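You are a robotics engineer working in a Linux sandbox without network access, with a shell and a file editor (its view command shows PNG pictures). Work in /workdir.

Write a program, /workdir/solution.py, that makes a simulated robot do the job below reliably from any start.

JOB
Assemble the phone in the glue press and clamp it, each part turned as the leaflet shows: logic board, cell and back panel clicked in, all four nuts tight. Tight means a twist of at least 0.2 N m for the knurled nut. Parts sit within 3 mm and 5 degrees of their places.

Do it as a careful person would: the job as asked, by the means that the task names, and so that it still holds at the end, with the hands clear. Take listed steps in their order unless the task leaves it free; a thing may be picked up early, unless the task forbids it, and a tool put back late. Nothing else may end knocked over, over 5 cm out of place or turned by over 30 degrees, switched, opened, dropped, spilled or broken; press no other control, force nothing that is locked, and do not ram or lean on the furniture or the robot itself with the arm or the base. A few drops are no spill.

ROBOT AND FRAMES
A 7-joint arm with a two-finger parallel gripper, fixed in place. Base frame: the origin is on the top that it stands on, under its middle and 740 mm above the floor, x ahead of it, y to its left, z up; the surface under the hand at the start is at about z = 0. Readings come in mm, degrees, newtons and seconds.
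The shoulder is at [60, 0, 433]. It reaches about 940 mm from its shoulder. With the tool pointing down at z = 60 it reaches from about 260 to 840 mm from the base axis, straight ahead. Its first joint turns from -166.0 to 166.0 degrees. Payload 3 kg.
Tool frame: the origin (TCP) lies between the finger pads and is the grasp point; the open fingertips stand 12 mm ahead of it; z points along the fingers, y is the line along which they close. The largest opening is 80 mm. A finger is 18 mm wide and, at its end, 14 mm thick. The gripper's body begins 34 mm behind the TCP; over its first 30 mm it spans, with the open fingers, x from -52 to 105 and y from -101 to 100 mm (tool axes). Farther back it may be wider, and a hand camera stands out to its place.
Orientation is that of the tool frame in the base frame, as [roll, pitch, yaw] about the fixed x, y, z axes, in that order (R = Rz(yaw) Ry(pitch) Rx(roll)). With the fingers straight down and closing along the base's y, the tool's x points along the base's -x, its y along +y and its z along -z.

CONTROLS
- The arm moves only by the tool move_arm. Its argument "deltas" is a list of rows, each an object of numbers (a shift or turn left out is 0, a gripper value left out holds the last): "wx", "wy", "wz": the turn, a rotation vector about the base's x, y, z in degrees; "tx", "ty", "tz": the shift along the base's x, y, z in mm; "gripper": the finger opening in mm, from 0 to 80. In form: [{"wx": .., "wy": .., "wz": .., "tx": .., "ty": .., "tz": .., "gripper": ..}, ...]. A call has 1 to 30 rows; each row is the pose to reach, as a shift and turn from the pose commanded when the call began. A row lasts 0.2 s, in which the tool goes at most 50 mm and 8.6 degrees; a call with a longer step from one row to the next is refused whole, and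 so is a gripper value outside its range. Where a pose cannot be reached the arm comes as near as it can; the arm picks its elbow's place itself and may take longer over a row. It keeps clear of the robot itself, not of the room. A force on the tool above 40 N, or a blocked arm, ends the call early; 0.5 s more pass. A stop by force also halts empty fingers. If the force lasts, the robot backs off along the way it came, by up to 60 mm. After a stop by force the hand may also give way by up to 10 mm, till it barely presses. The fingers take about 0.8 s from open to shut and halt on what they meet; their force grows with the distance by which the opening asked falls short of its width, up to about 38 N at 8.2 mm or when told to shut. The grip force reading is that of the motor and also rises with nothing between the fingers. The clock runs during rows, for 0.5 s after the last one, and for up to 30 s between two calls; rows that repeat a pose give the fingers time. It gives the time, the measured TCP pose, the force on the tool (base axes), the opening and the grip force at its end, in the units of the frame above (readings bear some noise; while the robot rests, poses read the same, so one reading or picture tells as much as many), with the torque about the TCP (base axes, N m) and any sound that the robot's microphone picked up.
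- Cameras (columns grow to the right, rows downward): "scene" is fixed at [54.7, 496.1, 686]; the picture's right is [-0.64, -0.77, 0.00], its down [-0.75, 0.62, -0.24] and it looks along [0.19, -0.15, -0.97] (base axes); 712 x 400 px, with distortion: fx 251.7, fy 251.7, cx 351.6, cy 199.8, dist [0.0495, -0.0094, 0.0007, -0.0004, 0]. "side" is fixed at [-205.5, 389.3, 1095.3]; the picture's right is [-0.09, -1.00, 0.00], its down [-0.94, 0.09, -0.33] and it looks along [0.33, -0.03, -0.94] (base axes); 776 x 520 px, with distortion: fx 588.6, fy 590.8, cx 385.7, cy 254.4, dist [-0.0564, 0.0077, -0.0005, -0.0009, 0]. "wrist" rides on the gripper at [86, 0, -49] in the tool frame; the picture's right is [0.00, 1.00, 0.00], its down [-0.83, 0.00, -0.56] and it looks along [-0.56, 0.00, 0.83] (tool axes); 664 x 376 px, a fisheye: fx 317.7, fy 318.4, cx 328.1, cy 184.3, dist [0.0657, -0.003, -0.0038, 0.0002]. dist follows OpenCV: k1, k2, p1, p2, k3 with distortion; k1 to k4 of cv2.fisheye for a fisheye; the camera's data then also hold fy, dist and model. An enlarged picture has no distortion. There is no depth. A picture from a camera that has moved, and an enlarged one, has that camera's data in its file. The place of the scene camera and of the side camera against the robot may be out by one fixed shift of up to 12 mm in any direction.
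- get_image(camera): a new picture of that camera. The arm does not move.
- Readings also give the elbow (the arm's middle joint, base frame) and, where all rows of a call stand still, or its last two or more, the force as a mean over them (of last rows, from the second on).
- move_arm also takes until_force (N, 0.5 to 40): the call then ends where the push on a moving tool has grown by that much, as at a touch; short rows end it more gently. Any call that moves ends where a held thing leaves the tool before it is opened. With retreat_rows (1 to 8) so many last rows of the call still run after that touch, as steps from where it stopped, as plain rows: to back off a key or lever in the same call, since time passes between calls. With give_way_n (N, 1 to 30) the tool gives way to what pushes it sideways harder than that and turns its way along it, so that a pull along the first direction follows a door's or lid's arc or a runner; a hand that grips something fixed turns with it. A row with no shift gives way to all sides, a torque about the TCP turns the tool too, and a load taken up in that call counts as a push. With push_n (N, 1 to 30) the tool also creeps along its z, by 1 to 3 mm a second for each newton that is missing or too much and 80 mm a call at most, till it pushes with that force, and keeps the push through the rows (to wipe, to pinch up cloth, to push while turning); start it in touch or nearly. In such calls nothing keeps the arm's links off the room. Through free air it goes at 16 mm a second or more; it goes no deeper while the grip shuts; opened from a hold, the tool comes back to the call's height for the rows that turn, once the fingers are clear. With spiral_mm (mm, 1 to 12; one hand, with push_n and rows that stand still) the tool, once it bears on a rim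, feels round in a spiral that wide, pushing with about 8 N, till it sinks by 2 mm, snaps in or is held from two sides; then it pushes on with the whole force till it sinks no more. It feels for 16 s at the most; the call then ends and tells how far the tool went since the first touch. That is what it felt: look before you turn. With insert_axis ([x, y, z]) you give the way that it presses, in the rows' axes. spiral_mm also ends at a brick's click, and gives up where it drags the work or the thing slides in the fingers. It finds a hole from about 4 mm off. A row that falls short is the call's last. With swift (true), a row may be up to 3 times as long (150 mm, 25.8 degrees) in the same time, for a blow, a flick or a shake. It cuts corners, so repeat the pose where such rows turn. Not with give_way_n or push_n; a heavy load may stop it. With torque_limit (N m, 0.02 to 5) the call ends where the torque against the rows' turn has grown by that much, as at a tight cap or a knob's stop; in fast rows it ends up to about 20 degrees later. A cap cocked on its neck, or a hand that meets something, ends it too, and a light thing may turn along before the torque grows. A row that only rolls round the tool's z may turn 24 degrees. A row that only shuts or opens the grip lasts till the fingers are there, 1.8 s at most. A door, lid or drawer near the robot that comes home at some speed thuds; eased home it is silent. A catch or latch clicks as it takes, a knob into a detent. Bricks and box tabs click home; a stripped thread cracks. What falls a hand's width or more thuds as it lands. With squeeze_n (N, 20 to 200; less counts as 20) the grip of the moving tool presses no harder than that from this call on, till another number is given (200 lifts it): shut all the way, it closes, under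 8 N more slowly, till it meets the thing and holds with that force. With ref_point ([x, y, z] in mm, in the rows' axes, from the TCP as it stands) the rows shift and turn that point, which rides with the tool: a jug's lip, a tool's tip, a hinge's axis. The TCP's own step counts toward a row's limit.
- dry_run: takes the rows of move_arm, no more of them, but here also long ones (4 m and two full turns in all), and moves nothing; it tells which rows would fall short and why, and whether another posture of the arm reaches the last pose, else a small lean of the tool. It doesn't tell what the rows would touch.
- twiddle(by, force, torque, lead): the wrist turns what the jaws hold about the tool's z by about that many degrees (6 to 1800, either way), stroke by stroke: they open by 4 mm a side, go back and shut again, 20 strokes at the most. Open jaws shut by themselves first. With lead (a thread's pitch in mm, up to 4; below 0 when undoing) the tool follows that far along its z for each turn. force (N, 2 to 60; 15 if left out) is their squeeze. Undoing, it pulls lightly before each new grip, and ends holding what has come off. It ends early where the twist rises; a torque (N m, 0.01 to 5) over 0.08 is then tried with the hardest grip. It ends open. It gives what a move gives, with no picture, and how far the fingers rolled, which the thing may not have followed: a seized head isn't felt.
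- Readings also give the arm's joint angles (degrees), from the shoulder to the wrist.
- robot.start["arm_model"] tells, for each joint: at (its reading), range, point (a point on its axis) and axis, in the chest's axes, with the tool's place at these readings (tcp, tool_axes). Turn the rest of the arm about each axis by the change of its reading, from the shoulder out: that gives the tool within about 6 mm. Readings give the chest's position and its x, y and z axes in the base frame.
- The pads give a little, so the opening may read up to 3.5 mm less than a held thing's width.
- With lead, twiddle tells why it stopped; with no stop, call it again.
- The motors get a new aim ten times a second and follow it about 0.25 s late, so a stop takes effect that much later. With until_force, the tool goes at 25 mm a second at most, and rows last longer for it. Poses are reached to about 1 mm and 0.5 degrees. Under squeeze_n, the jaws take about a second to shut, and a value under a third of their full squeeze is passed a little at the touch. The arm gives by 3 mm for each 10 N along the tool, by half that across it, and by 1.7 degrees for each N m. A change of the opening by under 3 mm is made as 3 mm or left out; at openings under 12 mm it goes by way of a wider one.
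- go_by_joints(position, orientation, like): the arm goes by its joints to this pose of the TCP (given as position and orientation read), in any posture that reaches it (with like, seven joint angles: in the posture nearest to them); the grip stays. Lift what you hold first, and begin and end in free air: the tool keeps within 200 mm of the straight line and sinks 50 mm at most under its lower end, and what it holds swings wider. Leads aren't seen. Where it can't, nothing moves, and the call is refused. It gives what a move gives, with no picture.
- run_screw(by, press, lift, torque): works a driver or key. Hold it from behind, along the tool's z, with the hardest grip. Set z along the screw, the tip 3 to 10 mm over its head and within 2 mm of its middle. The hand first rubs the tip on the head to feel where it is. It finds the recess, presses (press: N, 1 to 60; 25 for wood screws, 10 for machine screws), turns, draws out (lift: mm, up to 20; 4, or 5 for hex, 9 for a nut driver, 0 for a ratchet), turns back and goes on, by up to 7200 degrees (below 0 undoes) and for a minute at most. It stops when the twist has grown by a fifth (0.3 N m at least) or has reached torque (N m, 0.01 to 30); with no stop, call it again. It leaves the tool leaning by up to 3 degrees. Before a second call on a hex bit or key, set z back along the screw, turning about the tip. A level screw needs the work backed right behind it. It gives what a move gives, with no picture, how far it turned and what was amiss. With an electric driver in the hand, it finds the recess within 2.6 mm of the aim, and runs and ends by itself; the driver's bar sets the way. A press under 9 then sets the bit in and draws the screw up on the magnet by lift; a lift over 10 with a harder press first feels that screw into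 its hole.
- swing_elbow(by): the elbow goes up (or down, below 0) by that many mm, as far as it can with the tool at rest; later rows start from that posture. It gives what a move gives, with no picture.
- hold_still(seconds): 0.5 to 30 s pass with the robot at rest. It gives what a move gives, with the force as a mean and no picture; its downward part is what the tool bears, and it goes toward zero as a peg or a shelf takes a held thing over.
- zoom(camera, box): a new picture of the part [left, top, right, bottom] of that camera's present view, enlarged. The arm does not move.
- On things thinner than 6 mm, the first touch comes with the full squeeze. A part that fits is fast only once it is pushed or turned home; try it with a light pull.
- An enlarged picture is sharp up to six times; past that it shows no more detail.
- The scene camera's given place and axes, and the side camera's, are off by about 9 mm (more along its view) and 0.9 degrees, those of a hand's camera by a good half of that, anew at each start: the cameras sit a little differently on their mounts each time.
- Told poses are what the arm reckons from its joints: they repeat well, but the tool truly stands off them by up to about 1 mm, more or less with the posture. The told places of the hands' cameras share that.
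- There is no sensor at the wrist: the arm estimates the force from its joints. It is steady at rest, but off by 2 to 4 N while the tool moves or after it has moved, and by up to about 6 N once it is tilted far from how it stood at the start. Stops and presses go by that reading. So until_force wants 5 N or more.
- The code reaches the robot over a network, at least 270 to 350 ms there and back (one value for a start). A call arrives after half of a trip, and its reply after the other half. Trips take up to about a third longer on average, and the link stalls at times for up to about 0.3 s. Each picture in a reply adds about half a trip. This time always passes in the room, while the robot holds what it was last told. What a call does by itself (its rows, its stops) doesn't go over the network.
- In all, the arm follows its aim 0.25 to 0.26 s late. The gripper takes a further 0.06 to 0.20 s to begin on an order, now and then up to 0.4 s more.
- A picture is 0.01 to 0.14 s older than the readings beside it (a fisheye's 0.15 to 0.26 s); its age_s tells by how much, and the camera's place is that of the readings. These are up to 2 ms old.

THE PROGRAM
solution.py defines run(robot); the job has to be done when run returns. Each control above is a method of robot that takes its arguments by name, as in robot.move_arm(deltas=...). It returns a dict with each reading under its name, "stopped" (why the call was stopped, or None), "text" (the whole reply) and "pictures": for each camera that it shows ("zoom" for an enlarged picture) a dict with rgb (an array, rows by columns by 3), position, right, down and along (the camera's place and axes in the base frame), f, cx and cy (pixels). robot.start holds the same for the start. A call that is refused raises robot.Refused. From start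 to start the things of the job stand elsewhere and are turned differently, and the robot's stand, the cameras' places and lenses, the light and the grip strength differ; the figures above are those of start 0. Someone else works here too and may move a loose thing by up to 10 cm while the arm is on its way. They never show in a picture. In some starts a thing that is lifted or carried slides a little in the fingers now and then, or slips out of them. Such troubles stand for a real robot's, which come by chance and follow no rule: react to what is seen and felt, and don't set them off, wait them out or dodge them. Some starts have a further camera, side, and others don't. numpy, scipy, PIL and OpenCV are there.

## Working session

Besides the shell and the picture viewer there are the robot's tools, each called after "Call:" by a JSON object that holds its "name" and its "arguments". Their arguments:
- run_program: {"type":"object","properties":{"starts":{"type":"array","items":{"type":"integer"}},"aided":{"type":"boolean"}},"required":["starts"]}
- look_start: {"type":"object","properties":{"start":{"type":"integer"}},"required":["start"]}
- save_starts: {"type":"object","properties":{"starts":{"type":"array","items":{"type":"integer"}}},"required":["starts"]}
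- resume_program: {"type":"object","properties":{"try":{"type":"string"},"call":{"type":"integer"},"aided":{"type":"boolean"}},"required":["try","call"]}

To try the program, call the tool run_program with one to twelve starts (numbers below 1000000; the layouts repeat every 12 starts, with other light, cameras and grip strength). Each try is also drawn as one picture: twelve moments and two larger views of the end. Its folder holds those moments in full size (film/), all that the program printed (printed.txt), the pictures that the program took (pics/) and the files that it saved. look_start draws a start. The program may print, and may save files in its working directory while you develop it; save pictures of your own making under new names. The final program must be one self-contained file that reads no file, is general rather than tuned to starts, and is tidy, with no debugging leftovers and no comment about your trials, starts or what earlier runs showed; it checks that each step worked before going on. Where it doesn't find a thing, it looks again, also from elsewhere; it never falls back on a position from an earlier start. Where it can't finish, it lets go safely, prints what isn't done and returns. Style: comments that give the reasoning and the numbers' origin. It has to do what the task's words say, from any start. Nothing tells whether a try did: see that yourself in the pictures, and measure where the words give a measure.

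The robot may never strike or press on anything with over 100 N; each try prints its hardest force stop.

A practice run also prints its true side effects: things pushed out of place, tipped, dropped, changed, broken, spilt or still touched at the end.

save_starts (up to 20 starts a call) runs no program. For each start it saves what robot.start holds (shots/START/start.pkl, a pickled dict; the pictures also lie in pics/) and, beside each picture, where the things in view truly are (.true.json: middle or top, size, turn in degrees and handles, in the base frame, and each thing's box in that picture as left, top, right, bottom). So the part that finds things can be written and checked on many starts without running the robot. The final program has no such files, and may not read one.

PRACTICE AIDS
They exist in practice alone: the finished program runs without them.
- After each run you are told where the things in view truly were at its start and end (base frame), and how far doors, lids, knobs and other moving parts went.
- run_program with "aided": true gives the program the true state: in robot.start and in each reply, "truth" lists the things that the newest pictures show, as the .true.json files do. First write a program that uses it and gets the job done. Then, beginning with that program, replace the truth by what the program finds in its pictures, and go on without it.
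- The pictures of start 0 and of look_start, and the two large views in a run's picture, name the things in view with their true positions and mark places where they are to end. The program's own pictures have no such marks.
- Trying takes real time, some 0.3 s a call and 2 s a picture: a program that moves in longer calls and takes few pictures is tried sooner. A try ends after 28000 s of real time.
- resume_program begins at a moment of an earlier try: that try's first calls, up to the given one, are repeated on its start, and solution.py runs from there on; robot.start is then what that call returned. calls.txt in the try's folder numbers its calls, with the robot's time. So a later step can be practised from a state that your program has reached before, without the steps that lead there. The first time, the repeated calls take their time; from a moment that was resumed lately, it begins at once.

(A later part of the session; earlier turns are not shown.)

```bash
cd /workdir && cat src/k_hands.py src/l_job.py; cat dev/hook.py
```

```text
# ----------------------------------------------------------------------------
# Taking, putting, pressing and turning.
# ----------------------------------------------------------------------------


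def differ(a, b, mm, degrees):
    return norm(a[:3, 3] - b[:3, 3]) > mm or norm(turn_between(a, b)) > degrees


def tips_height(tool):
    return apply(tool, [(-9, 0, TIP), (9, 0, TIP)])[:, 2].min()


class Hands:
    def __init__(self, scout):
        self.scout, self.pilot, self.arm, self.room = scout, scout.pilot, scout.arm, scout.room
        self.planner = Planner(self.room)
        self.width = 0.0        # of the held thing between the pads

    def hover(self, way):
        if way.tool is None:
            raise Trouble("the hand has no room there")
        goal = shifted(way.tool, way.back)
        if not self.pilot.travel(goal, self.room.chain.solve([goal], way.joints)[0][0]):
            raise Trouble("no free route was found")

    def peek(self, way, point, field):
        """A list with a picture from beside the way's hover pose, if there is room for one."""
        there = self.pilot.go_to_peek(point, shifted(way.tool, way.back), way.joints)
        return [self.pilot.look(point, field)] if there else []

    def holds(self):
        return abs(self.arm.gap - (self.width - 1)) < 2.5       # the pads give by about 1 mm

    def check_hold(self):
        if not self.holds():
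            raise Trouble("it is no longer in the fingers")

    def take(self, thing, place):
        """Pick the thing up; if it can be done, in such a way that it can be put at the place."""
        arm, scout, field = self.arm, self.scout, 2.4 * thing.kind.radius + 40
        for _ in range(5):
            way, self.width = self.planner.way_to_take(thing, place)
            if way.tool is None:
                way, self.width = self.planner.way_to_take(thing)
            planned, views = thing.place, []
            if way.tool is None:
                for slant in (0, 30):
                    if self.pilot.go_to_see(thing.middle, 200, slant):
                        views.append(self.pilot.look(thing.middle, field))
            else:
                arm.grip(self.width + OPEN_TO_TAKE)
                views = self.peek(way, thing.middle, field)
                if scout.measure(thing, views) and differ(planned, thing.place, 5, 8):
                    continue
                self.hover(way)
                views.append(self.pilot.look(thing.middle, field))
            if not (scout.measure(thing, views) or scout.measure(thing, views[-1:])):
                scout.mirages.append(thing)
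                scout.miss(thing)
                raise Trouble("it is not where it was seen")
            if way.tool is not None and not differ(planned, thing.place, 6, 10):
                way = self.planner.taker(thing, self.width)(0, thing.place @ inv(planned) @ way.tool, way.joints)
                if way.tool is not None:
                    return self.grasp(thing, way)
        raise Trouble("no way was found to take it")

    def grasp(self, thing, way):
        arm, back = self.arm, unit(way.back)
        arm.move(shifted(way.tool, 30 * back), step=15, rest=0)
        if not arm.feel(shifted(way.tool, 5 * back), 4):
            arm.settle(way.tool, back, 0.6)
        if norm(arm.tcp[:3, 3] - way.tool[:3, 3]) > 2:
            arm.move(shifted(way.tool, way.back), step=10)
            raise Trouble("the fingers met something beside it")
        arm.grip(0)
        if not self.holds():
            arm.grip(self.width + OPEN_TO_TAKE)
            arm.move(shifted(way.tool, way.back), step=10)
            raise Trouble("the fingers did not shut on it")
        self.pilot.held, self.pilot.hold = thing, inv(arm.tcp) @ thing.place
        arm.move(shifted(arm.aim, way.back), step=10)
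        self.check_hold()

    def release(self, way, place, seat=None):
        thing, self.pilot.held = self.pilot.held, None
        thing.place, thing.seat = place, seat
        self.arm.grip(self.width + OPEN_TO_LEAVE)
        self.arm.move(shifted(self.arm.aim, way.back), step=10)

    def put(self, seat):
        """Put the held thing in its seat. False if that can't be done the way it is held."""
        arm, pilot, room, thing = self.arm, self.pilot, self.room, self.pilot.held
        inside = seat[2, 3] == FLOOR
        mouth = RIM if inside else STUD_TOP if thing.kind in (SLEEVE, BAR, NUT) else GUIDE_TOP
        views, jams = [], 0
        for _ in range(8):
            self.check_hold()
            way = self.planner.way_to_put(thing, pilot.hold, self.width, [room.press @ seat])
            if way.tool is None:
                return False
            spot, hold = apply(room.press, seat[:3, 3] * (0.7, 0.7, 1)), pilot.hold
            planned = inv(room.press) @ way.tool @ hold
            views = views or self.peek(way, spot, 170)
            self.hover(way)
            self.check_hold()
            if not self.scout.measure_hold():
                return False
            if differ(hold, pilot.hold, 3, 5):
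                continue
            if not self.scout.measure_press(views + [pilot.look(spot, 170)], inside):
                self.scout.find_press_again()
                views = []
                continue
            # After a jam, aim a little aside, by turns to all sides.
            tool = shifted(room.press @ planned @ inv(pilot.hold), pose(yaw=137 * jams)[:3, 0] * 0.3 * max(0, jams - 1))
            above = max(0, mouth + 1.5 - seat[2, 3] - way.drop)
            if not arm.feel(shifted(tool, UP * (above + 3)), 5) and not arm.settle(shifted(tool, UP * above), UP, 0.3):
                if above:
                    arm.feel(shifted(arm.aim, -UP * (above + (not way.drop))), 2)
            self.check_hold()
            if arm.tcp[2, 3] - tool[2, 3] < 3:      # a part that clicks rests 1.4 mm high till then
                self.release(way, room.press @ seat, seat)
                return True
            jams += 1
            arm.move(shifted(tool, way.back), step=10)
        raise Trouble("it does not go into its seat")

    def set_aside(self):
        """Put the held thing down on a bare spot where the hand has room on all sides."""
        thing = self.pilot.held
        for spot in self.scout.bare_spots(thing):
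            way = self.planner.way_to_put(thing, self.pilot.hold, self.width,
                                          [pose(*spot, yaw) for yaw in self.easy_yaws(thing, spot)])
            if way.tool is not None:
                self.hover(way)
                # The spot may be on a tray.
                self.arm.feel(shifted(way.tool, UP * (TRAY_TOP + 4)), 5)
                self.arm.feel(shifted(way.tool, -UP * 2), 1.5)
                self.check_hold()
                return self.release(way, upright(thing.kind, self.arm.tcp @ self.pilot.hold))
        raise Trouble("no bare spot was found to put it down")

    def easy_yaws(self, thing, spot):
        """Turns at which a thing on the spot faces the arm about as the press does."""
        bearings = [np.degrees(np.arctan2(*(p[:2] - self.room.chain.shoulder[:2])[::-1]))
                    for p in (spot, self.room.press[:3, 3])]
        yaw = yaw_of(self.room.press) + bearings[0] - bearings[1]
        return [yaw + turn for turn in ((0, 30, -30, 60, -60, 90, -90) if thing.kind.period else (0,))]

    def inspect(self, thing, views):
        """How the thing lies against its seat, as a pose in the press's axes. One that is far off counts as loose."""
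        kind, seat, screen = thing.kind, self.room.press @ thing.seat, self.room.screen(thing)
        place, sure = judge(kind, seat, views, screen, (1.5, 1.5, 0.7, 2, 2, 3), 4)
        if sure < 0.45 and len(views) > 1:
            place, sure = surest([(place, sure), examine(kind, seat, views, screen)])
        off = inv(seat) @ place
        near = norm(off[:2, 3]) < 7 and tilt_of(off) < 40 and abs(wrap(yaw_of(off), kind.period or 1)) < 20
        return off if sure > 0.4 and near else None

    def look_into_press(self, thing):
        """Inspect the thing from two sides."""
        field, views = max(90, 2.4 * thing.kind.radius + 30), []
        for slant in (15, 30):
            last = self.arm.tcp
            if self.pilot.go_to_see(thing.middle, 170, slant, cost=lambda tool: norm(turn_between(tool, last)) / 20 + (
                    4 * (unit(views[0].eye - thing.middle) @ unit((tool @ MOUNT)[:3, 3] - thing.middle) > 0.93)
                    if views else 0)):
                views.append(self.pilot.look(thing.middle, field))
        self.scout.measure_press(views, thing.seat[2, 3] == FLOOR)
        off = self.inspect(thing, views)
        if off is None:
            self.scout.miss(thing)
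            raise Trouble("it does not lie in its seat")
        return off

    def touch(self, thing, height, drag=np.zeros(3)):
        """Set the shut fingertips on the thing, which is to be that high in the press. Gives the way there."""
        point = apply(self.room.press, (*thing.seat[:2, 3], height))
        leeway = np.minimum(thing.kind.size[:2] / 2 + 2, 10) * (thing.kind in LOOSE_FITS) + 2
        way = self.planner.way_to_touch(point, None if thing.kind is CHASSIS else thing, leeway, drag)
        self.arm.grip(0)
        self.hover(way)
        if not self.arm.feel(shifted(way.tool, 5 * UP), 5):
            self.arm.feel(shifted(way.tool, -6 * UP), 1)
        return way

    def lift_off(self, way):
        self.arm.move(shifted(way.tool, way.back), step=15)

    def stands_proud(self, thing):
        """Whether the fingertips find the thing higher than it would be in its seat."""
        top = FLOOR if thing.kind is CHASSIS else max(RIM, thing.seat[2, 3] + thing.kind.top)
        way = self.touch(thing, top + 2)
        proud = tips_height(self.arm.tcp) - self.room.press[2, 3] - top
        self.lift_off(way)
        if thing.kind is CHASSIS and abs(proud) < 2:
            self.scout.tie_heights(proud)
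            return False
        return proud > (0.8 if thing.kind in LOOSE_FITS else 1.5)       # a rib is 2.3 mm high

    def clicks(self, thing):
        """Press the thing home, no harder than it takes. True if it clicked."""
        arm, snaps = self.arm, self.arm.snaps
        way = self.touch(thing, thing.seat[2, 3] + thing.kind.top - 0.3)
        for force in (12, 19, 27, 35):
            if arm.snaps == snaps:
                # The arm gives by 0.3 mm for each newton.
                arm.move(shifted(arm.aim, -UP * (0.3 * force + 5)), step=0.7, until_force=force)
        self.lift_off(way)
        return arm.snaps > snaps

    def rub(self, thing, off, count):
        """Drag a thing that rests on a rib or a wall toward its seat, so that it falls in."""
        toward = -off[:3, 3] * (1, 1, 0)
        # If the pictures' way has failed twice, try all round.
        drag = self.room.press[:3, :3] @ (unit(toward) * (norm(toward) + 1) if count % 3 < 2 and norm(toward) > 0.3
                                          else 2 * pose(yaw=137 * count)[:3, 0])
        top = FLOOR if thing.kind is CHASSIS else max(RIM, thing.seat[2, 3] + thing.kind.top)
        way = self.touch(thing, top + 2, drag)
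        self.arm.move(self.arm.aim, self.arm.aim, shifted(self.arm.aim, drag), step=0.5, rest=2, push_n=4)
        self.lift_off(way)

    def make_fast(self, thing):
        """See that the thing lies in its seat, and press it home if it is one that clicks."""
        kind = thing.kind
        off = self.inspect(thing, [self.pilot.look(thing.middle, 2.4 * kind.radius + 30)])
        for count in range(9):
            if off is None or count:
                off = self.look_into_press(thing)
            if kind in (SLEEVE, BAR, NUT):      # threaded on its stud, it can be nowhere else
                return
            if count:
                self.rub(thing, off, count - 1)
            if self.clicks(thing) if kind in CLICK_FITS else not self.stands_proud(thing):
                return
        raise Trouble("it does not go home")

    def tighten(self, nut):
        """Turn the nut down, stroke by stroke, till two grips in a row meet the twist."""
        arm, gap = self.arm, NUT.size[0] + OPEN_TO_TAKE
        way, stroke = self.planner.way_to_turn(nut)
        arm.grip(gap)
        self.hover(way)
        if arm.feel(way.tool, 4):
            raise Trouble("the fingers met something beside the nut")
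        turned, stops, self.width = 0.0, 0, NUT.size[0]
        while stops < 2:
            if turned > 12 * 360:
                raise Trouble("the nut turns without getting tight")
            arm.grip(0)
            self.check_hold()
            # The thread's pitch is 1 mm. The limit is well over the 0.2 N m asked, since the reading is noisy.
            free = arm.move(*(shifted(tool, -UP * k * 7.5 / 360) for k, tool in enumerate(stroke) if k),
                            torque_limit=0.33)
            angle = norm(turn_between(way.tool, arm.tcp))
            turned += angle
            stops = 0 if free else stops + 1 if angle < 40 or not stops else 1
            arm.grip(gap)
            arm.move(*stroke[:max(1, int(angle / 7.5))][::-1])
        self.lift_off(way)
        return turned
# ----------------------------------------------------------------------------
# The job.
# ----------------------------------------------------------------------------


class Job:
    def __init__(self, robot):
        self.arm, self.room = Arm(robot), Room(robot.start)
        self.pilot = Pilot(self.arm, self.room)
        self.scout = Scout(self.pilot)
        self.hands = Hands(self.scout)
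        self.to_do = ([(f"{kind.name} in its place", self.build_in, kind, seat) for kind, seat in STEPS]
                      + [("nut tight", self.tighten, seat) for kind, seat in STEPS if kind is NUT])

    def seated(self, seat):
        return next((thing for thing in self.room.things if thing.seat is seat), None)

    def build_in(self, kind, seat):
        room, hands = self.room, self.hands
        while not self.seated(seat):
            if not self.pilot.held:
                if len(room.of(kind)) < kind.count:
                    self.scout.seek(kind)
                loose = [thing for thing in room.of(kind) if thing.seat is None]
                if len(loose) > 1:
                    loose.sort(key=lambda thing: hands.planner.way_to_take(thing, room.press @ seat)[0].cost)
                hands.take(loose[0], room.press @ seat)
            if not hands.put(seat):
                hands.set_aside()
                raise Trouble("it has to be taken another way")
        hands.make_fast(self.seated(seat))

    def tighten(self, seat):
        self.hands.tighten(self.seated(seat))

    def recover(self):
        """Get clear after a step has failed, and note a load that is gone."""
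        arm, pilot = self.arm, self.pilot
        if pilot.held and not self.hands.holds():
            thing, pilot.held = pilot.held, None
            thing.place = arm.tcp @ pilot.hold
            self.scout.miss(thing)
        if not pilot.held and arm.gap > 3:
            arm.grip(min(80, arm.gap + OPEN_TO_LEAVE))
        arm.feel(shifted(arm.tcp, UP * max(0, CARRY + 30 - arm.tcp[2, 3])), 5, 15)

    def work(self):
        while self.to_do:
            name, step, *details = self.to_do[0]
            for attempt in range(10):
                try:
                    step(*details)
                    break
                except (Trouble, self.arm.robot.Refused) as trouble:
                    print(f"{name}: {trouble}")
                    self.recover()
            else:
                raise Trouble(f"gave up on: {name}")
            self.to_do.pop(0)

    def finish(self):
        """Let go of what is held, and take the hand up and away."""
        if self.pilot.held:
            self.hands.set_aside()
        self.arm.move(shifted(self.arm.aim, UP * max(0, 180 - self.arm.aim[2, 3])), step=25)


def run(robot):
    job = Job(robot)
    try:
        # The leaflet is 270 mm high, and the hand may start beside it.
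        job.arm.move(shifted(job.arm.aim, UP * max(0, 380 - job.arm.aim[2, 3])))
        job.scout.survey(robot.start["pictures"].values())
        job.work()
    except (Trouble, robot.Refused) as trouble:
        print(trouble)
    try:
        job.finish()
    except (Trouble, robot.Refused) as trouble:
        print(trouble)
    print("Not done: " + ", ".join(step[0] for step in job.to_do) if job.to_do else "Done.")
# ---- development hook: logging, checkpoints ----
import pickle,time,os,functools,traceback,glob
np.set_printoptions(precision=2,suppress=True,linewidth=200)
def sh(T): return np.r_[T[:3,3],Rotation.from_matrix(T[:3,:3]).as_euler('xyz',degrees=True)]
class G: n=0; t=0; log=None; depth=0; job=None; views=0; truth=[]; t0=time.time(); last=None
def L(*a): G.log.write(f'{G.n:4d} {G.t:6.0f} '+' '*G.depth+' '.join(f'{x:.2f}' if isinstance(x,(float,np.floating)) else str(x) for x in a)+'\n'); G.log.flush()
class Spy:
    def __init__(s,r): s.r=r; s.start=r.start; s.Refused=r.Refused
    def __getattr__(s,k):
        def f(**kw):
            try: x=getattr(s.r,k)(**kw)
            except s.r.Refused as e: L('!REFUSED',k,str(e)[:200]); raise
            G.n+=1; G.t=x.get('time',G.t); G.last=x
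            if x.get('truth'): G.truth=x['truth']
            odd=[l[:110] for l in x['text'].split('\n') if l.startswith('heard') or 'out of reach' in l]
            st=x.get('stopped')
            if st or odd:
                calm=st and ('as much as was asked' in st or 'torque grew' in st)
                L('.' if calm and not odd else '!',k,(st or '')[:25 if calm else 150] if not calm else st[-22:],odd or '',np.array(x['position']),np.array(x['ft_force']),'gap',x['finger_gap'])
            return x
        return f
def trace(cls,name,pre=None,post=None):
    old=getattr(cls,name)
    @functools.wraps(old)
    def new(*a,**k):
        if pre: L(name,*pre(*a,**k))
        G.depth+=bool(pre); t=time.process_time()
        try: r=old(*a,**k)
        except Exception as e:
            G.depth-=bool(pre); L('!',name,'raised',repr(e)); raise
        G.depth-=bool(pre)
        if post: L(name,'->',*post(r,*a,**k),f'[{time.process_time()-t:.0f}s]' if time.process_time()-t>4 else '')
        return r
    setattr(cls,name,new)
_look=Arm.look
def look(s,point,field):
    v=_look(s,point,field); v.no=G.n
    d={k:x for k,x in v.__dict__.items() if k not in('_tones','hand','rgb')}; d.update(solids=v.hand.solids,boxes=v.hand.boxes,tcp=s.tcp,truth=G.truth)
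    os.makedirs('views',exist_ok=True); pickle.dump(d,open(f'views/{G.n}.pkl','wb')); cv2.imwrite(f'views/{G.n}.png',v.rgb[:,:,::-1],[cv2.IMWRITE_PNG_COMPRESSION,1])
    return v
Arm.look=look
FITS=[]
_fit=fit
def fit(shape,guess,views,spread,screen=None,enough=.8,tries=8):
    r=_fit(shape,guess,views,spread,screen,enough,tries); FITS.append(r); return r
_judge=judge
def judge(*a):
    r=_judge(*a); SURE.append(r[1]); return r
SURE=[]
def sup(): s=[round(f[1],2) for f in FITS[-3:]]; n=len(FITS); FITS.clear(); u=max(SURE,default=0); SURE.clear(); return f'sup{s}/{n} sure {u:.2f}'
def wy(w): return 'NONE' if w.tool is None else f'cost {w.cost:.1f} lean {180-tilt_of(w.tool):.0f} drop {w.drop:.1f} q {np.round(w.joints).astype(int)}'
def nos(V): return [v.no for v in V]
trace(Planner,'way_to_take',None,lambda r,s,t,p=None:(wy(r[0]),'w',r[1],'' if r[0].tool is None else sh(inv(t.place)@r[0].tool).round()))
trace(Planner,'way_to_put',None,lambda r,*a:(wy(r),))
trace(Planner,'way_to_touch',None,lambda r,s,p,*a:(wy(r),'' if r.tool is None else sh(inv(s.room.press)@r.tool).round(1)))
trace(Planner,'way_to_turn',None,lambda r,*a:(wy(r[0]),len(r[1])))
trace(Scout,'measure',None,lambda r,s,t,V:(r,nos(V),sh(t.place),sup()))
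trace(Scout,'measure_press',None,lambda r,s,V,i:(r,nos(V),sh(s.room.press)[[0,1,2,5]],sup()))
trace(Scout,'calibrate_camera',None,lambda r,s:(sh(s.arm.fix),sh(s.room.press),sup()))
trace(Scout,'take_stock',None,lambda r,s,V,k,*a:(nos(V),[(t.kind.name[:4],*sh(t.place)[[0,1,2,5]].round().astype(int).tolist(),int(tilt_of(t.place))) for t in s.room.things if t.kind in k],sup()))
trace(Scout,'tie_heights',None,lambda r,s,x:(x,))
trace(Scout,'seek',lambda s,k:(k.name,s.last_seen))
trace(Scout,'find_press_again',lambda s:())
_mh=Scout.measure_hold
def mh(s):
    h=s.pilot.hold; r=_mh(s); L('measure_hold ->',r,[G.n],sh(inv(h)@s.pilot.hold),sup()); return r
Scout.measure_hold=mh
trace(Arm,'settle',None,lambda r,s,g,b,w:(r,s.tcp[:3,3]-g[:3,3],turn_between(g,s.tcp)))
trace(Hands,'take',lambda s,t,p:(t.kind.name,))
trace(Hands,'grasp',None,lambda r,s,*a:('gap',s.arm.gap,s.width))
trace(Hands,'put',lambda s,seat:())
trace(Hands,'set_aside',lambda s:())
trace(Hands,'release',lambda s,w,p,seat=None:(sh(inv(p)@s.arm.tcp@s.pilot.hold),))
trace(Hands,'inspect',None,lambda r,s,t,V:(nos(V),None if r is None else sh(r),sup()))
trace(Hands,'touch',None,lambda r,s,t,*a:(tips_height(s.arm.tcp)-s.room.press[2,3],))
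trace(Hands,'stands_proud',None,lambda r,*a:(r,))
trace(Hands,'clicks',None,lambda r,*a:(r,))
trace(Hands,'rub',lambda s,t,o,c:(c,))
trace(Hands,'tighten',lambda s,n:(),lambda r,*a:(r,))
KN={k.name:k for k in KINDS}
def save_state(j):
    seats=[s for k,s in STEPS]
    st=dict(n=G.n,fix=j.arm.fix,aim=j.arm.aim,press=j.room.press,beyond=j.room.beyond.__dict__,left=len(j.to_do),overview=nos(j.scout.overview),dir=getattr(G,'dir',os.getcwd()),
      things=[(t.kind.name,t.place,next((i for i,s in enumerate(seats) if s is t.seat),None)) for t in j.room.things])
    pickle.dump(st,open(f'state{G.n}.pkl','wb'))
def load_view(d,no):
    x=pickle.load(open(f'{d}/views/{no}.pkl','rb')); v=View.__new__(View); v.__dict__.update(x); v._tones={}; v.hand=Shape(); v.hand.solids=x['solids']; v.hand.boxes=x['boxes']
    v.rgb=cv2.imread(f'{d}/views/{no}.png')[:,:,::-1].copy(); return v
def load_state(j,st):
    j.arm.fix=st['fix']; j.room.press=st['press']; j.room.beyond.__dict__.update(st['beyond']); j.to_do=j.to_do[len(j.to_do)-st['left']:]; j.arm.aim=st['aim']
    for n,p,i in st['things']:
        t=Thing(KN[n],p); t.seat=None if i is None else STEPS[i][1]; j.room.things.append(t)
    j.scout.overview=[load_view(st['dir'],no) for no in st['overview']]; G.dir=st['dir']
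STOP_AT=0
class Todo(list):
    def pop(s,k):
        r=list.pop(s,k); save_state(G.job); L('== done',r[0],f'real {time.time()-G.t0:.0f} cpu {time.process_time():.0f}')
        if len(s)<=STOP_AT: s.clear()
        return r
_work=Job.work
def work(j):
    G.job=j; j.to_do=Todo(j.to_do); save_state(j); L('== start',f'real {time.time()-G.t0:.0f} cpu {time.process_time():.0f}'); _work(j)
Job.work=work
_run=run
def run(robot):
    G.log=open('log.txt','w'); spy=Spy(robot)
    try:
        if 'pictures' in robot.start and 'wrist' in robot.start['pictures'] and robot.start['time']==0: return _run(spy)
        d,n=open('/workdir/dev/resume.txt').read().split(); st=pickle.load(open(f'/workdir/runs/{d}/state{n}.pkl','rb')); G.n=int(n)
        s0=pickle.load(open(f"/workdir/shots/{int(d.split('start')[1])%12}/start.pkl",'rb'))
        spy.start=dict(s0,**{k:v for k,v in robot.start.items() if k!='pictures'}); spy.start['pictures']=spy.get_image(camera='wrist')['pictures']
        j=Job(spy); load_state(j,st); j.work(); j.finish()
    except Exception:
        L(traceback.format_exc()); print(traceback.format_exc()[-600:])
```

```bash
cd /workdir && wc runs/020_start10/log.txt && cut -c1-190 runs/020_start10/log.txt | head -150
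```

```text
  405  6112 33859 runs/020_start10/log.txt
  14     36 calibrate_camera -> [-5.9   5.27 -2.64 -0.1  -0.15 -0.22] [ 449.47 -231.07   -0.04    0.      0.   -179.85] sup[0.97, 0.92, 0.96]/5 sure 0.00 
  35     70 take_stock -> [16, 18, 20, 22, 24, 26, 28, 30, 33, 35] [('back', 804, -270, 16, 177, 0), ('chas', 644, -262, 16, 177, 0), ('pres', 200, -337, 16, 178, 0), ('cell', 835, -136, 16,
  35     70 == start real 107 cpu 64
  35     70 take chassis
  35     70  way_to_take -> cost 0.0 lean 0 drop 0.0 q [-24  55   0  98   0  27 -22] w 58.00 [  0.  -1.  15. 180.   0.   0.] 
  39    108  measure -> True [39] [ 645.3  -263.18   15.86   -0.05    0.02  177.49] sup[0.65, 0.91, 0.91]/4 sure 0.91 
  41    111  measure -> True [39, 41] [ 645.17 -262.89   15.84   -0.08    0.03  177.5 ] sup[0.65, 0.94, 0.98]/4 sure 0.94 
  44    119  settle -> False [ 0.2  -0.43  0.36] [-0.18 -0.06  0.1 ] 
  46    124  grasp -> gap 56.90 58.00 
  46    124 put
  46    124  way_to_put -> cost 0.0 lean 0 drop 0.0 q [-30  41   0 137  -1   2 -30] 
  50    127  measure_hold -> True [50] [ 0.05 -0.72  0.18 -0.09 -0.16  0.24] sup[0.97]/1 sure 0.00
  51    127  measure_press -> True [48, 51] [ 449.4  -231.32   -0.22 -179.82] sup[0.93]/1 sure 0.00 
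  61    143  settle -> False [-0.11  0.19 -0.16] [-0.04  0.23  0.26] 
  62    145  release [-0.75  0.4   0.24 -0.06 -0.13  0.26]
  65    149 inspect -> [65] [-0.17 -0.19  0.21 -0.13  0.01  0.19] sup[0.99]/1 sure 0.96 
  65    149 way_to_touch -> cost 0.0 lean 0 drop 0.0 q [-31  41   0 137   0   2  29] [  0.   0.  32. 180.   0. -60.] 
  69    160 . move_arm  along as the tool got  [ 449.9 -231.1   30. ] [-1.4  0.4  0.3] gap 0.00
  70    161 . move_arm  along as the tool got  [ 450.1 -231.2   29.9] [-0.8  0.   0.8] gap 0.00
  70    161 touch -> 18.12 
  71    163 tie_heights -> 0.12 
  71    163 stands_proud -> False 
  71    163 == done chassis in its place real 149 cpu 68
  71    163 take camera
  71    163  way_to_take -> cost 4.5 lean 0 drop 0.0 q [-10  56   0  98   1  27  81] w 12.80 [ -0.   0.  14. 180.   0. -90.] 
  74    169  measure -> True [74] [ 691.64 -114.43   15.57   -0.1    -0.09  177.93] sup[0.87, 0.87, 0.87]/3 sure 0.81 
  76    172  measure -> True [74, 76] [ 691.87 -114.69   15.63   -0.31   -0.18  177.55] sup[0.9, 0.89, 0.93]/3 sure 0.88 
  79    179  settle -> False [-0.04 -0.32 -0.03] [-0.1   0.13 -0.15] 
  81    182  grasp -> gap 11.70 12.80 
  81    182 put
  81    182  way_to_put -> cost 4.5 lean 0 drop 11.2 q [-30  44   0 127  -1   9  61] 
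  85    187  measure_hold -> True [85] [-0.38  0.44  0.01 -0.48  0.47  0.37] sup[0.79]/1 sure 0.00
  86    187  measure_press -> True [83, 86] [ 449.54 -231.4     0.17 -179.62] sup[1.0]/1 sure 0.00 
  88    192  settle -> False [-0.01  0.21 -0.08] [-0.11 -0.08  0.04] 
  88    192  release [-0.01 -0.18 11.17  0.11  0.08  0.04]
  91    195 inspect -> [91] [ 0.28 -0.43  0.77 -1.61 -0.46  0.3 ] sup[0.83]/1 sure 0.82 
  91    195 way_to_touch -> cost 2.9 lean 0 drop 0.0 q [-30  43   0 128   0  10  60] [-42.6  14.8  37.  180.    0.  -90. ] 
  95    205 . move_arm  along as the tool got  [ 493.  -246.4   34.9] [-1.4 -0.2  0.7] gap 0.00
  96    207 . move_arm  along as the tool got  [ 493.  -246.4   34.8] [-1.5  0.1  1.1] gap 0.00
  96    207 touch -> 22.61 
  97    208 stands_proud -> False 
  97    208 == done camera in its place real 177 cpu 71
  97    208 take buzzer
  97    208  way_to_take -> cost 2.9 lean 1 drop 0.0 q [-11  49   0 111   1  20  81] w 17.20 [ -0.  -3.  14. 180.   0. -90.] 
 100    212  measure -> True [100] [ 632.2  -112.1    13.15   -0.24   -0.01  177.52] sup[0.93, 0.73, 0.92]/3 sure 0.92 
 102    215  measure -> True [100, 102] [ 632.3  -112.34   15.24    0.34   -0.02  177.53] sup[0.71, 0.63, 0.68]/3 sure 0.70 
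 105    222  settle -> False [ 0.35 -0.03 -0.12] [-0.07 -0.12 -0.13] 
 107    226  grasp -> gap 16.00 17.20 
 107    226 put
 107    226  way_to_put -> cost 2.8 lean 0 drop 7.0 q [-30  43   0 130   0   7  59] 
 111    229  measure_hold -> True [111] [-0.99  0.61  0.44 -0.1   0.73  0.17] sup[0.94]/1 sure 0.00
 112    229  measure_press -> True [109, 112] [ 449.76 -231.42    0.36 -179.66] sup[1.0]/1 sure 0.00 
 118    240  settle -> False [-0.06  0.08 -0.12] [ 0.16 -0.21  0.27] 
 118    240  release [-0.01 -0.12  6.9  -0.16  0.21  0.27]
 121    243 inspect -> [121] [ 0.17 -0.31  0.34  0.07  0.    0.24] sup[0.78]/1 sure 0.77 
 121    243 way_to_touch -> cost 0.0 lean 0 drop 0.0 q [-31  42   0 130   0   8  29] [-35.3  20.   37.  180.    0.  -60. ] 
 125    254 . move_arm  along as the tool got  [ 485.6 -251.3   35.3] [-0.3  0.5  1.3] gap 0.00
 126    255 . move_arm  along as the tool got  [ 485.1 -251.3   35.2] [-0.5  0.8  2. ] gap 0.00
 126    255 touch -> 22.83 
 127    257 stands_proud -> False 
 127    257 == done buzzer in its place real 208 cpu 74
 127    257 take speaker
 127    257  way_to_take -> cost 4.7 lean 1 drop 0.0 q [-15  57   0  95  -2  28  80] w 17.10 [ -0.   0.  14. 180.   0. -90.] 
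 130    263  measure -> True [130] [ 688.94 -169.85   16.09   -0.02   -0.04  177.49] sup[0.8, 0.87, 0.86]/3 sure 0.83 
 132    265  measure -> True [130, 132] [ 689.17 -169.87   15.93   -0.39    0.04  177.42] sup[0.91, 0.9, 0.93]/3 sure 0.90 
 135    271  settle -> False [ 0.23 -0.23 -0.23] [ 0.01 -0.06 -0.02] 
 137    275  grasp -> gap 16.00 17.10 
 137    275 put
 137    275  way_to_put -> cost 4.7 lean 0 drop 11.7 q [-32  39   0 146   0  -5  57] 
 141    280  measure_hold -> True [141] [-0.51 -0.55  0.43 -0.76  0.27  0.17] sup[0.86]/1 sure 0.00
 142    280  measure_press -> True [139, 142] [ 449.63 -231.13    0.14 -179.71] sup[1.0]/1 sure 0.00 
 146    287  settle -> False [ 0.15 -0.01 -0.01] [ 0.15 -0.11  0.11] 
 146    287  release [-0.18 -0.02 11.71 -0.15  0.11  0.11]
 149    291 inspect -> [149] [ 0.29 -1.78  2.49 -0.76  1.15 -0.78] sup[0.82]/1 sure 0.82 
 149    291 way_to_touch -> cost 1.5 lean 0 drop 0.0 q [-32  38   0 146   0  -4  57] [ 44.8 -16.5  37.  180.    0.  -90. ] 
 153    300 . move_arm  along as the tool got  [ 404.5 -214.9   34.5] [-0.9  1.2  0.5] gap 0.00
 154    301 . move_arm  along as the tool got  [ 404.3 -214.9   34.5] [-0.5  1.2  0. ] gap 0.00
 154    301 touch -> 22.35 
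 155    303 stands_proud -> False 
 155    303 == done speaker in its place real 238 cpu 78
 155    303 take port board
 155    303  way_to_take -> cost 4.8 lean 0 drop 0.0 q [-17  51   0 109   0  21  74] w 17.10 [ -0.   0.  13. 180.   0. -90.] 
 158    310  measure -> True [158] [ 628.82 -171.84   16.17    0.08   -0.15  177.51] sup[0.52, 0.79, 0.75]/4 sure 0.77 
 160    313  measure -> True [158, 160] [ 629.11 -171.83   16.1    -0.3    -0.16  177.47] sup[0.51, 0.8, 0.85]/4 sure 0.78 
 167    325  settle -> False [0.05 0.01 0.  ] [0.01 0.24 0.13] 
 169    328  grasp -> gap 16.20 17.10 
 169    328 put
 169    328  way_to_put -> cost 4.8 lean 0 drop 12.0 q [-35  39   0 143  -1  -2  55] 
 173    332  measure_hold -> True [173] [-0.39  0.43  0.29  0.21  0.61  2.67] sup[0.62, 0.64]/2 sure 0.00
 174    332  measure_press -> True [171, 174] [ 449.55 -231.21    0.01 -179.73] sup[1.0]/1 sure 0.00 
 178    342  settle -> False [ 0.18  0.1  -0.08] [ 0.01 -0.16  0.07] 
 178    342  release [-0.21 -0.1  11.87 -0.01  0.16  0.07]
 181    346 inspect -> [181] [-0.13 -1.53  2.18 -1.68 -0.37  1.62] sup[0.73]/1 sure 0.71 
 181    346 way_to_touch -> cost 0.0 lean 0 drop 0.0 q [-36  38   0 144   0  -2 -36] [ 50.8  11.2  37.  180.    0.    0. ] 
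 185    358 . move_arm  along as the tool got  [ 399.1 -242.5   34.4] [-0.9 -0.2  1.3] gap 0.00
 186    360 . move_arm  along as the tool got  [ 399.1 -242.4   34.4] [-0.6  0.1  1.6] gap 0.00
 186    360 touch -> 22.39 
 187    361 stands_proud -> False 
 187    361 == done port board in its place real 277 cpu 86
 187    361 take logic board
 187    361  way_to_take -> cost 4.8 lean 0 drop 0.0 q [-10  66   0  76   0  38  82] w 32.80 [ -1.   0.  13. 180.   0. -90.] 
 191    372  measure -> True [191] [ 761.51 -123.02   15.66   -0.07    0.03  177.74] sup[0.61, 0.73, 0.74]/14 sure 0.61 
 193    376  measure -> True [191, 193] [ 761.78 -123.2    15.81   -0.39    0.03  177.66] sup[0.7, 0.7, 0.68]/14 sure 0.58 
 202    393  settle -> False [-0.05 -0.29 -0.26] [-0.09 -0.07  0.14] 
 204    397  grasp -> gap 31.70 32.80 
 204    397 put
 204    397  way_to_put -> cost 4.9 lean 0 drop 12.2 q [-27  42   0 131   0   6  63] 
 208    402  measure_hold -> True [208] [-0.39 -0.07  0.15  0.07  0.22  0.25] sup[0.72]/1 sure 0.00
 209    402  measure_press -> True [206, 209] [ 449.56 -231.73    0.16 -179.65] sup[0.98]/1 sure 0.00 
 219    417  settle -> False [-0.62  0.4  -0.49] [0.12 0.15 0.16] 
 219    417  release [ 0.65 -0.43 11.7  -0.12 -0.15  0.16]
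 222    420 inspect -> [222] [-0.11  0.21  0.7   0.11  1.46  0.98] sup[0.61]/1 sure 0.59 
 222    420 way_to_touch -> cost 0.0 lean 0 drop 0.0 q [-27  42   0 131   0   7  62] [ -43.    -7.8   34.1 -180.     0.   -90. ] 
 226    429 . move_arm  along as the tool got  [ 492.9 -223.9   35.8] [0.2 1.2 1.1] gap 0.00
 227    431 . move_arm  along as the tool got  [ 492.8 -223.9   35.8] [0.3 1.2 1.5] gap 0.00
 227    431 touch -> 23.64 
 228    434 . move_arm  along as the tool got  [ 492.8 -224.2   35.7] [0.  1.4 3.3] gap 0.00
 229    437 ! move_arm  along as the tool got ['heard: snap'] [ 492.6 -224.1   34.5] [-0.5  1.5  3.2] gap 0.00
 230    439 clicks -> True 
 230    439 == done logic board in its place real 329 cpu 97
 230    439 take cell
 230    439  way_to_take -> cost 2.4 lean 1 drop 0.0 q [-10  88   0  31   0  62  -8] w 52.80 [ 12.  -1.  14. 180.   0.   0.] 
 233    445  measure -> True [233] [ 836.83 -136.8    15.58    0.26   -0.34  177.41] sup[0.78, 0.91, 0.91]/4 sure 0.90 
 235    447  measure -> True [233, 235] [ 836.93 -136.66   15.76    0.12   -0.    177.64] sup[0.78, 0.91, 0.92]/4 sure 0.91 
 238    454  settle -> False [ 0.12 -0.31  0.14] [ 0.12  0.09 -0.14] 
 240    458  grasp -> gap 51.70 52.80 
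 240    458 put
 240    458  way_to_put -> cost 1.5 lean 0 drop 3.8 q [-32  40   0 140   0   0 -33] 
 244    464  measure_hold -> True [244] [-0.44 -1.24 -0.03 -0.49 -0.15  0.09] sup[0.95]/1 sure 0.00
 245    464  measure_press -> True [242, 245] [ 449.48 -231.52    0.13 -179.76] sup[0.99]/1 sure 0.00 
 247    469  settle -> False [-0.03 -0.04  0.13] [ 0.07  0.06 -0.02] 
 248    471  release [ 0.15 -0.07  3.52 -0.07 -0.06 -0.02]
 251    474 inspect -> [251] [ 0.4   0.13  2.24 -0.11 -1.23  0.37] sup[0.92]/1 sure 0.91 
 251    474 way_to_touch -> cost 0.0 lean 0 drop 0.0 q [-31  40   0 139   0   2  59] [  7.8   0.   34.2 180.    0.  -90. ] 
 255    485 . move_arm  along as the tool got  [ 442.  -231.3   36. ] [-0.7  1.4 -0.4] gap 0.00
 256    486 . move_arm  along as the tool got  [ 442.  -231.3   35.9] [-0.5  1.5 -0.2] gap 0.00
 256    486 touch -> 23.75 
 257    489 . move_arm  along as the tool got  [ 442.2 -231.4   35.9] [-0.5  1.5  1. ] gap 0.00
 258    492 ! move_arm  along as the tool got ['heard: snap'] [ 441.9 -231.5   34.8] [-1.5  2.1  2.4] gap 0.00
 259    494 clicks -> True 
 259    494 == done cell in its place real 363 cpu 100
 259    494 take back panel
 259    494  way_to_take -> cost 0.6 lean 0 drop 0.0 q [-20  85   0  39   0  56 -17] w 58.00 [ 18.  -1.  10. 180.   0.   0.] 
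 263    502  measure -> True [263] [ 805.25 -270.48   15.68   -0.02    0.05  177.52] sup[0.86, 0.98, 0.98]/4 sure 0.98 
 265    504  measure -> True [263, 265] [ 804.9  -270.06   15.23    0.01   -0.1   177.52] sup[0.77, 0.88, 0.87]/4 sure 0.90 
 272    516  settle -> False [ 0.02 -0.46  0.04] [-0.19  0.11  0.08] 
 274    520  grasp -> gap 56.90 58.00 
 274    520 put
 274    520  way_to_put -> cost 0.0 lean 0 drop 0.0 q [-32  40   0 140  -1   0 -31] 
 278    525  measure_hold -> True [278] [-0.01 -0.69  0.58  0.06  0.41 -0.12] sup[0.85]/1 sure 0.00
```

```bash
cd /workdir && cut -c1-170 runs/020_start10/log.txt | sed -n '151,185p;300,405p' | grep -v "along as the tool got  \[" 
```

```text
 279    525  measure_press -> True [276, 279] [ 449.48 -231.43   -0.06 -179.84] sup[0.95]/1 sure 0.00 
 289    541  settle -> False [ 0.02 -0.57  0.07] [-0.27 -0.21  0.14] 
 291    544  release [0.18 0.54 2.47 0.07 0.01 0.14]
 294    548 inspect -> [294] [ 0.07  0.15  1.38 -0.02  0.07  0.09] sup[0.95]/1 sure 0.94 
 294    548 way_to_touch -> cost 0.0 lean 0 drop 0.0 q [-31  40   0 138   0   3  29] [  0.    0.   36.6 180.    0.  -60. ] 
 299    560 touch -> 26.26 
 302    569 ! move_arm  along as the tool got ['heard: snap'] [ 450.  -231.4   36.9] [-1.6  0.5  3.5] gap 0.00
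 303    570 clicks -> True 
 303    570 == done back panel in its place real 411 cpu 103
 303    570 take pressure plate
 303    570  way_to_take -> cost 0.0 lean 1 drop 0.0 q [-68  38   1 151   0  -9 -67] w 57.00 [  0.  -1.  15. 180.   0.   0.] 
 306    576  measure -> True [306] [ 199.33 -337.67   15.81    0.01    0.01  178.41] sup[0.92, 0.92, 0.92]/3 sure 0.92 
 308    578  measure -> True [306, 308] [ 199.58 -337.62   15.91    0.05   -0.03  178.41] sup[0.95, 0.95, 0.99]/3 sure 0.95 
 311    584  settle -> False [-0.11 -0.12  0.19] [-0.16 -0.13  0.09] 
 313    589  grasp -> gap 56.30 57.00 
 313    589 put
 313    589  way_to_put -> cost 0.0 lean 0 drop 0.0 q [-31  39   0 138   0   3 -31] 
 317    594  measure_hold -> True [317] [-0.22 -1.16 -0.09 -0.12  0.16  0.01] sup[0.85]/1 sure 0.00
 318    594  measure_press -> True [315, 318] [ 449.27 -231.37   -0.09 -179.82] sup[0.94]/1 sure 0.00 
 328    610  settle -> False [-0.19  0.89  0.01] [ 0.08 -0.02 -0.16] 
 329    612  release [-0.25 -0.41 -0.19 -0.08  0.12 -0.16]
 332    615 inspect -> [332] [-0.21 -0.66 -0.1   0.06  0.02 -0.16] sup[0.97]/1 sure 0.97 
 332    615 way_to_touch -> cost 0.0 lean 0 drop 0.0 q [-31  37   0 139   0   4  29] [  0.   0.  49. 180.   0. -60.] 
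 337    627 touch -> 34.69 
 338    629 stands_proud -> False 
 338    629 == done pressure plate in its place real 451 cpu 105
 338    629 way_to_take -> cost 3.5 lean 16 drop 0.0 q [ -69   35    0  167    0   -6 -180] w 15.09 [  0.  -0.  27. 180.  16. 110.] 
 529    949  way_to_take -> cost 0.0 lean 0 drop 0.0 q [ -97   38    0  152    0  -10 -108] w 25.65 [  0.  -0.  21. 180.   0.  10.] 
 532    954  measure -> False [532] [  17.6  -357.84    8.88   -0.18    0.26 -179.41] sup[0.11, 0.11]/2 sure 0.03 
 534    956  measure -> False [532, 534] [  17.6  -357.84    8.88   -0.18    0.26 -179.41] sup[0.08, 0.08]/2 sure 0.02 
 534    956  measure -> False [534] [  17.6  -357.84    8.88   -0.18    0.26 -179.41] sup[0.08, 0.08]/2 sure 0.02 
 534    956 ! take raised Trouble('it is not where it was seen')
 536    961 seek nut [  17.6  -357.84    8.88]
 538    964  take_stock -> [538] [('nut', 394, -63, 3, 180, 1), ('nut', 294, -80, 1, 180, 1), ('nut', -8, -437, 5, 180, 1), ('nut', 54, -320, 7, 180, 1)] sup[0.98]/1 sure
 538    964 way_to_take -> cost 0.1 lean 1 drop 0.0 q [-14  40   2 154   0 -14 -93] w 25.65 [  0.  -0.  21. 180.   0.  80.] 
 538    964 way_to_take -> cost 1.7 lean 9 drop 0.0 q [ -21   39    1  164   -1  -14 -179] w 25.65 [   0.    0.   22. -180.    8.  160.] 
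 538    964 way_to_take -> cost 0.1 lean 2 drop 0.0 q [-97  41  -2 139  -3  -1  76] w 25.65 [  -0.    0.   21. -180.    0. -170.] 
 538    964 way_to_take -> cost 0.1 lean 1 drop 0.0 q [ -92   38    0  157    0  -14 -161] w 25.65 [  0.  -0.  21. 180.   0.  70.] 
 538    964 take nut
 538    964  way_to_take -> cost 0.1 lean 1 drop 0.0 q [ -92   38    0  157    0  -14 -161] w 25.65 [  0.  -0.  21. 180.   0.  70.] 
 541    971  measure -> True [541] [  53.53 -321.93    8.67   -0.16   -0.13  179.73] sup[0.87, 0.8, 0.81]/3 sure 0.87 
 543    974  measure -> True [541, 543] [  53.51 -321.84    8.83   -0.17   -0.08  179.73] sup[0.88, 0.86, 0.9]/3 sure 0.88 
 548    982  settle -> False [-0.4   0.25 -0.33] [ 0.11 -0.18 -0.13] 
 550    986  grasp -> gap 24.10 25.65 
 550    986 put
 550    986  way_to_put -> cost 0.0 lean 0 drop 0.0 q [-33  37   0 130   0  12 -43] 
 554    992  measure_hold -> True [554] [ 1.35 -0.44  0.01 -0.21 -0.41  0.  ] sup[0.92]/1 sure 0.00
 555    992  measure_press -> True [552, 555] [ 449.42 -231.11   -0.39 -179.87] sup[0.82]/1 sure 0.00 
 561   1001  settle -> False [-0.13 -0.02  0.23] [0.17 0.14 0.3 ] 
 563   1005  release [  0.04   0.29   0.73  -0.02  -0.09 -59.7 ]
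 566   1008 inspect -> [566] [ 0.53  0.14  0.66 -0.19 -0.01 -0.75] sup[0.9]/1 sure 0.90 
 566   1008 == done nut in its place real 723 cpu 132
 566   1008 way_to_take -> cost 0.1 lean 1 drop 0.0 q [-14  40   2 154   0 -14 -93] w 25.65 [  0.  -0.  21. 180.   0.  80.] 
 566   1008 way_to_take -> cost 1.7 lean 9 drop 0.0 q [ -21   39    1  164   -1  -14 -179] w 25.65 [   0.    0.   22. -180.    8.  160.] 
 566   1008 way_to_take -> cost 0.1 lean 2 drop 0.0 q [-97  41  -2 139  -3  -1  76] w 25.65 [  -0.    0.   21. -180.    0. -170.] 
 566   1008 take nut
 566   1008  way_to_take -> cost 0.1 lean 1 drop 0.0 q [-14  40   2 154   0 -14 -93] w 25.65 [  0.  -0.  21. 180.   0.  80.] 
 569   1013  measure -> True [569] [393.29 -64.5    0.79   0.18  -5.4  180.  ] sup[0.74, 0.77]/2 sure 0.74 
 571   1015  measure -> True [569, 571] [ 394.14  -64.35    1.43   -0.11   -0.19 -180.  ] sup[0.79, 0.8, 0.91]/3 sure 0.80 
 574   1022  settle -> False [ 0.04 -0.29 -0.23] [ 0.04  0.08 -0.  ] 
 576   1026  grasp -> gap 24.70 25.65 
 576   1026 put
 576   1026  way_to_put -> cost 0.0 lean 0 drop 0.0 q [-28  30   0 150   0  -1  72] 
 580   1033  measure_hold -> True [580] [ 0.26  1.02 -0.87 -0.28  0.34 -0.  ] sup[0.86]/1 sure 0.00
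 581   1033  measure_press -> True [578, 581] [ 449.53 -230.95   -0.11 -179.86] sup[0.96]/1 sure 0.00 
 591   1047  settle -> False [-0.14  0.26 -0.13] [-0.31  0.03  0.26] 
 593   1051  release [  -0.15   -0.14    0.47   -0.31    0.03 -179.74]
 596   1054 inspect -> [596] [-0.25 -0.24  0.43  0.19 -0.41  4.38] sup[0.91]/1 sure 0.91 
 596   1054 == done nut in its place real 760 cpu 135
 596   1054 way_to_take -> cost 1.7 lean 9 drop 0.0 q [ -21   39    1  164   -1  -14 -179] w 25.65 [   0.    0.   22. -180.    8.  160.] 
 596   1054 way_to_take -> cost 0.1 lean 2 drop 0.0 q [-97  41  -2 139  -3  -1  76] w 25.65 [  -0.    0.   21. -180.    0. -170.] 
 596   1054 take nut
 596   1054  way_to_take -> cost 0.1 lean 2 drop 0.0 q [-97  41  -2 139  -3  -1  76] w 25.65 [  -0.    0.   21. -180.    0. -170.] 
 600   1061  measure -> True [600] [  -9.57 -436.77    0.59   -0.13   -0.15  179.65] sup[0.85, 0.83, 0.84]/3 sure 0.85 
 602   1063  measure -> True [600, 602] [  -9.31 -437.17    0.63    0.01   -0.4   179.65] sup[0.85, 0.85, 0.85]/3 sure 0.85 
 607   1072  settle -> False [-0.51  0.22  0.17] [-0.17  0.07  0.05] 
 609   1076  grasp -> gap 24.50 25.65 
 609   1076 put
 609   1076  way_to_put -> cost 0.0 lean 0 drop 0.0 q [-23  34   0 138   0   7  26] 
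 614   1084  measure_hold -> True [614] [-1.12  0.1  -0.22 -0.14  0.05 -0.  ] sup[0.92]/1 sure 0.00
 615   1084  measure_press -> True [612, 615] [ 449.55 -231.12   -0.11 -179.85] sup[0.94]/1 sure 0.00 
 617   1089  settle -> False [0.22 0.16 0.12] [ 0.14  0.1  -0.1 ] 
 619   1092  release [  0.11  -0.11   0.12  -0.02   0.18 119.9 ]
 622   1095 inspect -> [622] [ 0.13 -0.28  0.26 -0.06  0.02  1.32] sup[0.91]/1 sure 0.91 
 622   1095 == done nut in its place real 788 cpu 138
 622   1095 take nut
 622   1095  way_to_take -> cost 1.7 lean 9 drop 0.0 q [ -21   39    1  164   -1  -14 -179] w 25.65 [   0.    0.   22. -180.    8.  160.] 
 625   1103  measure -> True [625] [295.26 -81.24   0.87   0.14  -0.34 179.75] sup[0.91, 0.88, 0.93]/3 sure 0.91 
 627   1105  measure -> True [625, 627] [294.96 -81.42   0.83   0.12  -0.69 179.75] sup[0.89, 0.86, 0.87]/3 sure 0.89 
 630   1112  settle -> False [-0.04 -0.18 -0.17] [ 0.07 -0.25  0.18] 
 632   1116  grasp -> gap 24.10 25.65 
 632   1116 put
 632   1116  way_to_put -> cost 0.7 lean 8 drop 0.0 q [ -38   33    0  137    1   18 -180] 
 636   1120  measure_hold -> True [636] [ 0.3   0.4  -0.1  -0.33 -0.04  0.  ] sup[0.93]/1 sure 0.00
 637   1120  measure_press -> True [634, 637] [ 449.31 -231.08   -0.01 -179.82] sup[0.93]/1 sure 0.00 
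 647   1134  settle -> False [0.48 0.26 0.34] [ 0.    0.08 -0.03] 
 649   1138  release [ -0.04   0.44   0.24   0.03  -0.08 -20.03]
 652   1141 inspect -> [652] [-0.38  0.8   0.41 -0.05 -1.07  1.97] sup[0.89]/1 sure 0.89 
 652   1141 == done nut in its place real 820 cpu 140
 652   1141 tighten
 652   1141  way_to_turn -> cost 2.0 lean 0 drop 0.0 q [-33  38   0 130   0  12 -78] 23 
 657   1159  . move_arm s now the measured one  [ 487.3 -279.4   65.1] [ 0.7 -1.5 -0.4] gap 24.50
 709   1348  . move_arm s now the measured one  [ 487.3 -278.5   64.9] [-1.8  0.5 -0.9] gap 24.10
 713   1357  . move_arm s now the measured one  [ 486.2 -278.3   64.9] [-2.8  2.4  0.5] gap 24.30
 717   1364  . move_arm s now the measured one  [ 488.2 -278.4   64.5] [-2.6 -1.  -0.2] gap 24.30
 720   1369 tighten -> 2275.21 
 720   1369 == done nut tight real 956 cpu 141
 720   1369 tighten
 720   1369  way_to_turn -> cost 2.0 lean 0 drop 0.0 q [-28  32   0 150   0  -2 -80] 23 
 777   1570  . move_arm s now the measured one  [ 411.8 -184.3   64.8] [-0.7 -0.9 -1. ] gap 24.10
 781   1577  . move_arm s now the measured one  [ 411.2 -184.9   64.4] [-0.3 -1.6 -0.9] gap 24.70
 784   1582 tighten -> 2191.00 
 784   1582 == done nut tight real 1073 cpu 142
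 784   1582 tighten
 784   1582  way_to_turn -> cost 2.0 lean 0 drop 0.0 q [-23  35   0 138   0   7 -83] 23 
 841   1783  . move_arm s now the measured one  [ 487.5 -184.8   65.3] [-3.9  2.2 -0.4] gap 24.10
 845   1795  . move_arm s now the measured one  [ 487.6 -184.4   64.6] [-0.6  0.3 -1. ] gap 24.10
 849   1804  . move_arm s now the measured one  [ 488.4 -183.7   64.6] [-0.7 -0.6  0.1] gap 24.30
 852   1808 tighten -> 2323.51 
 852   1808 == done nut tight real 1208 cpu 143
 852   1808 tighten
 852   1808  way_to_turn -> cost 2.0 lean 0 drop 0.0 q [-38  34   0 141   0   5 -83] 23 
 881   1909  . move_arm s now the measured one  [ 411.6 -279.1   64.1] [-0.4 -0.5 -0.2] gap 24.50
 897   1973  . move_arm s now the measured one  [ 411.6 -279.    64.4] [-0.7 -1.3 -0.3] gap 24.50
 909   2014  . move_arm s now the measured one  [ 411.7 -278.8   64.6] [-2.3  0.5  0.4] gap 24.10
 917   2040  . move_arm s now the measured one  [ 411.2 -278.7   64.6] [-2.1  0.  -1. ] gap 24.30
 921   2046  . move_arm s now the measured one  [ 412.6 -277.9   64.7] [-1.  -0.8 -0.3] gap 24.30
 924   2050 tighten -> 2375.00 
 924   2050 == done nut tight real 1356 cpu 145
```

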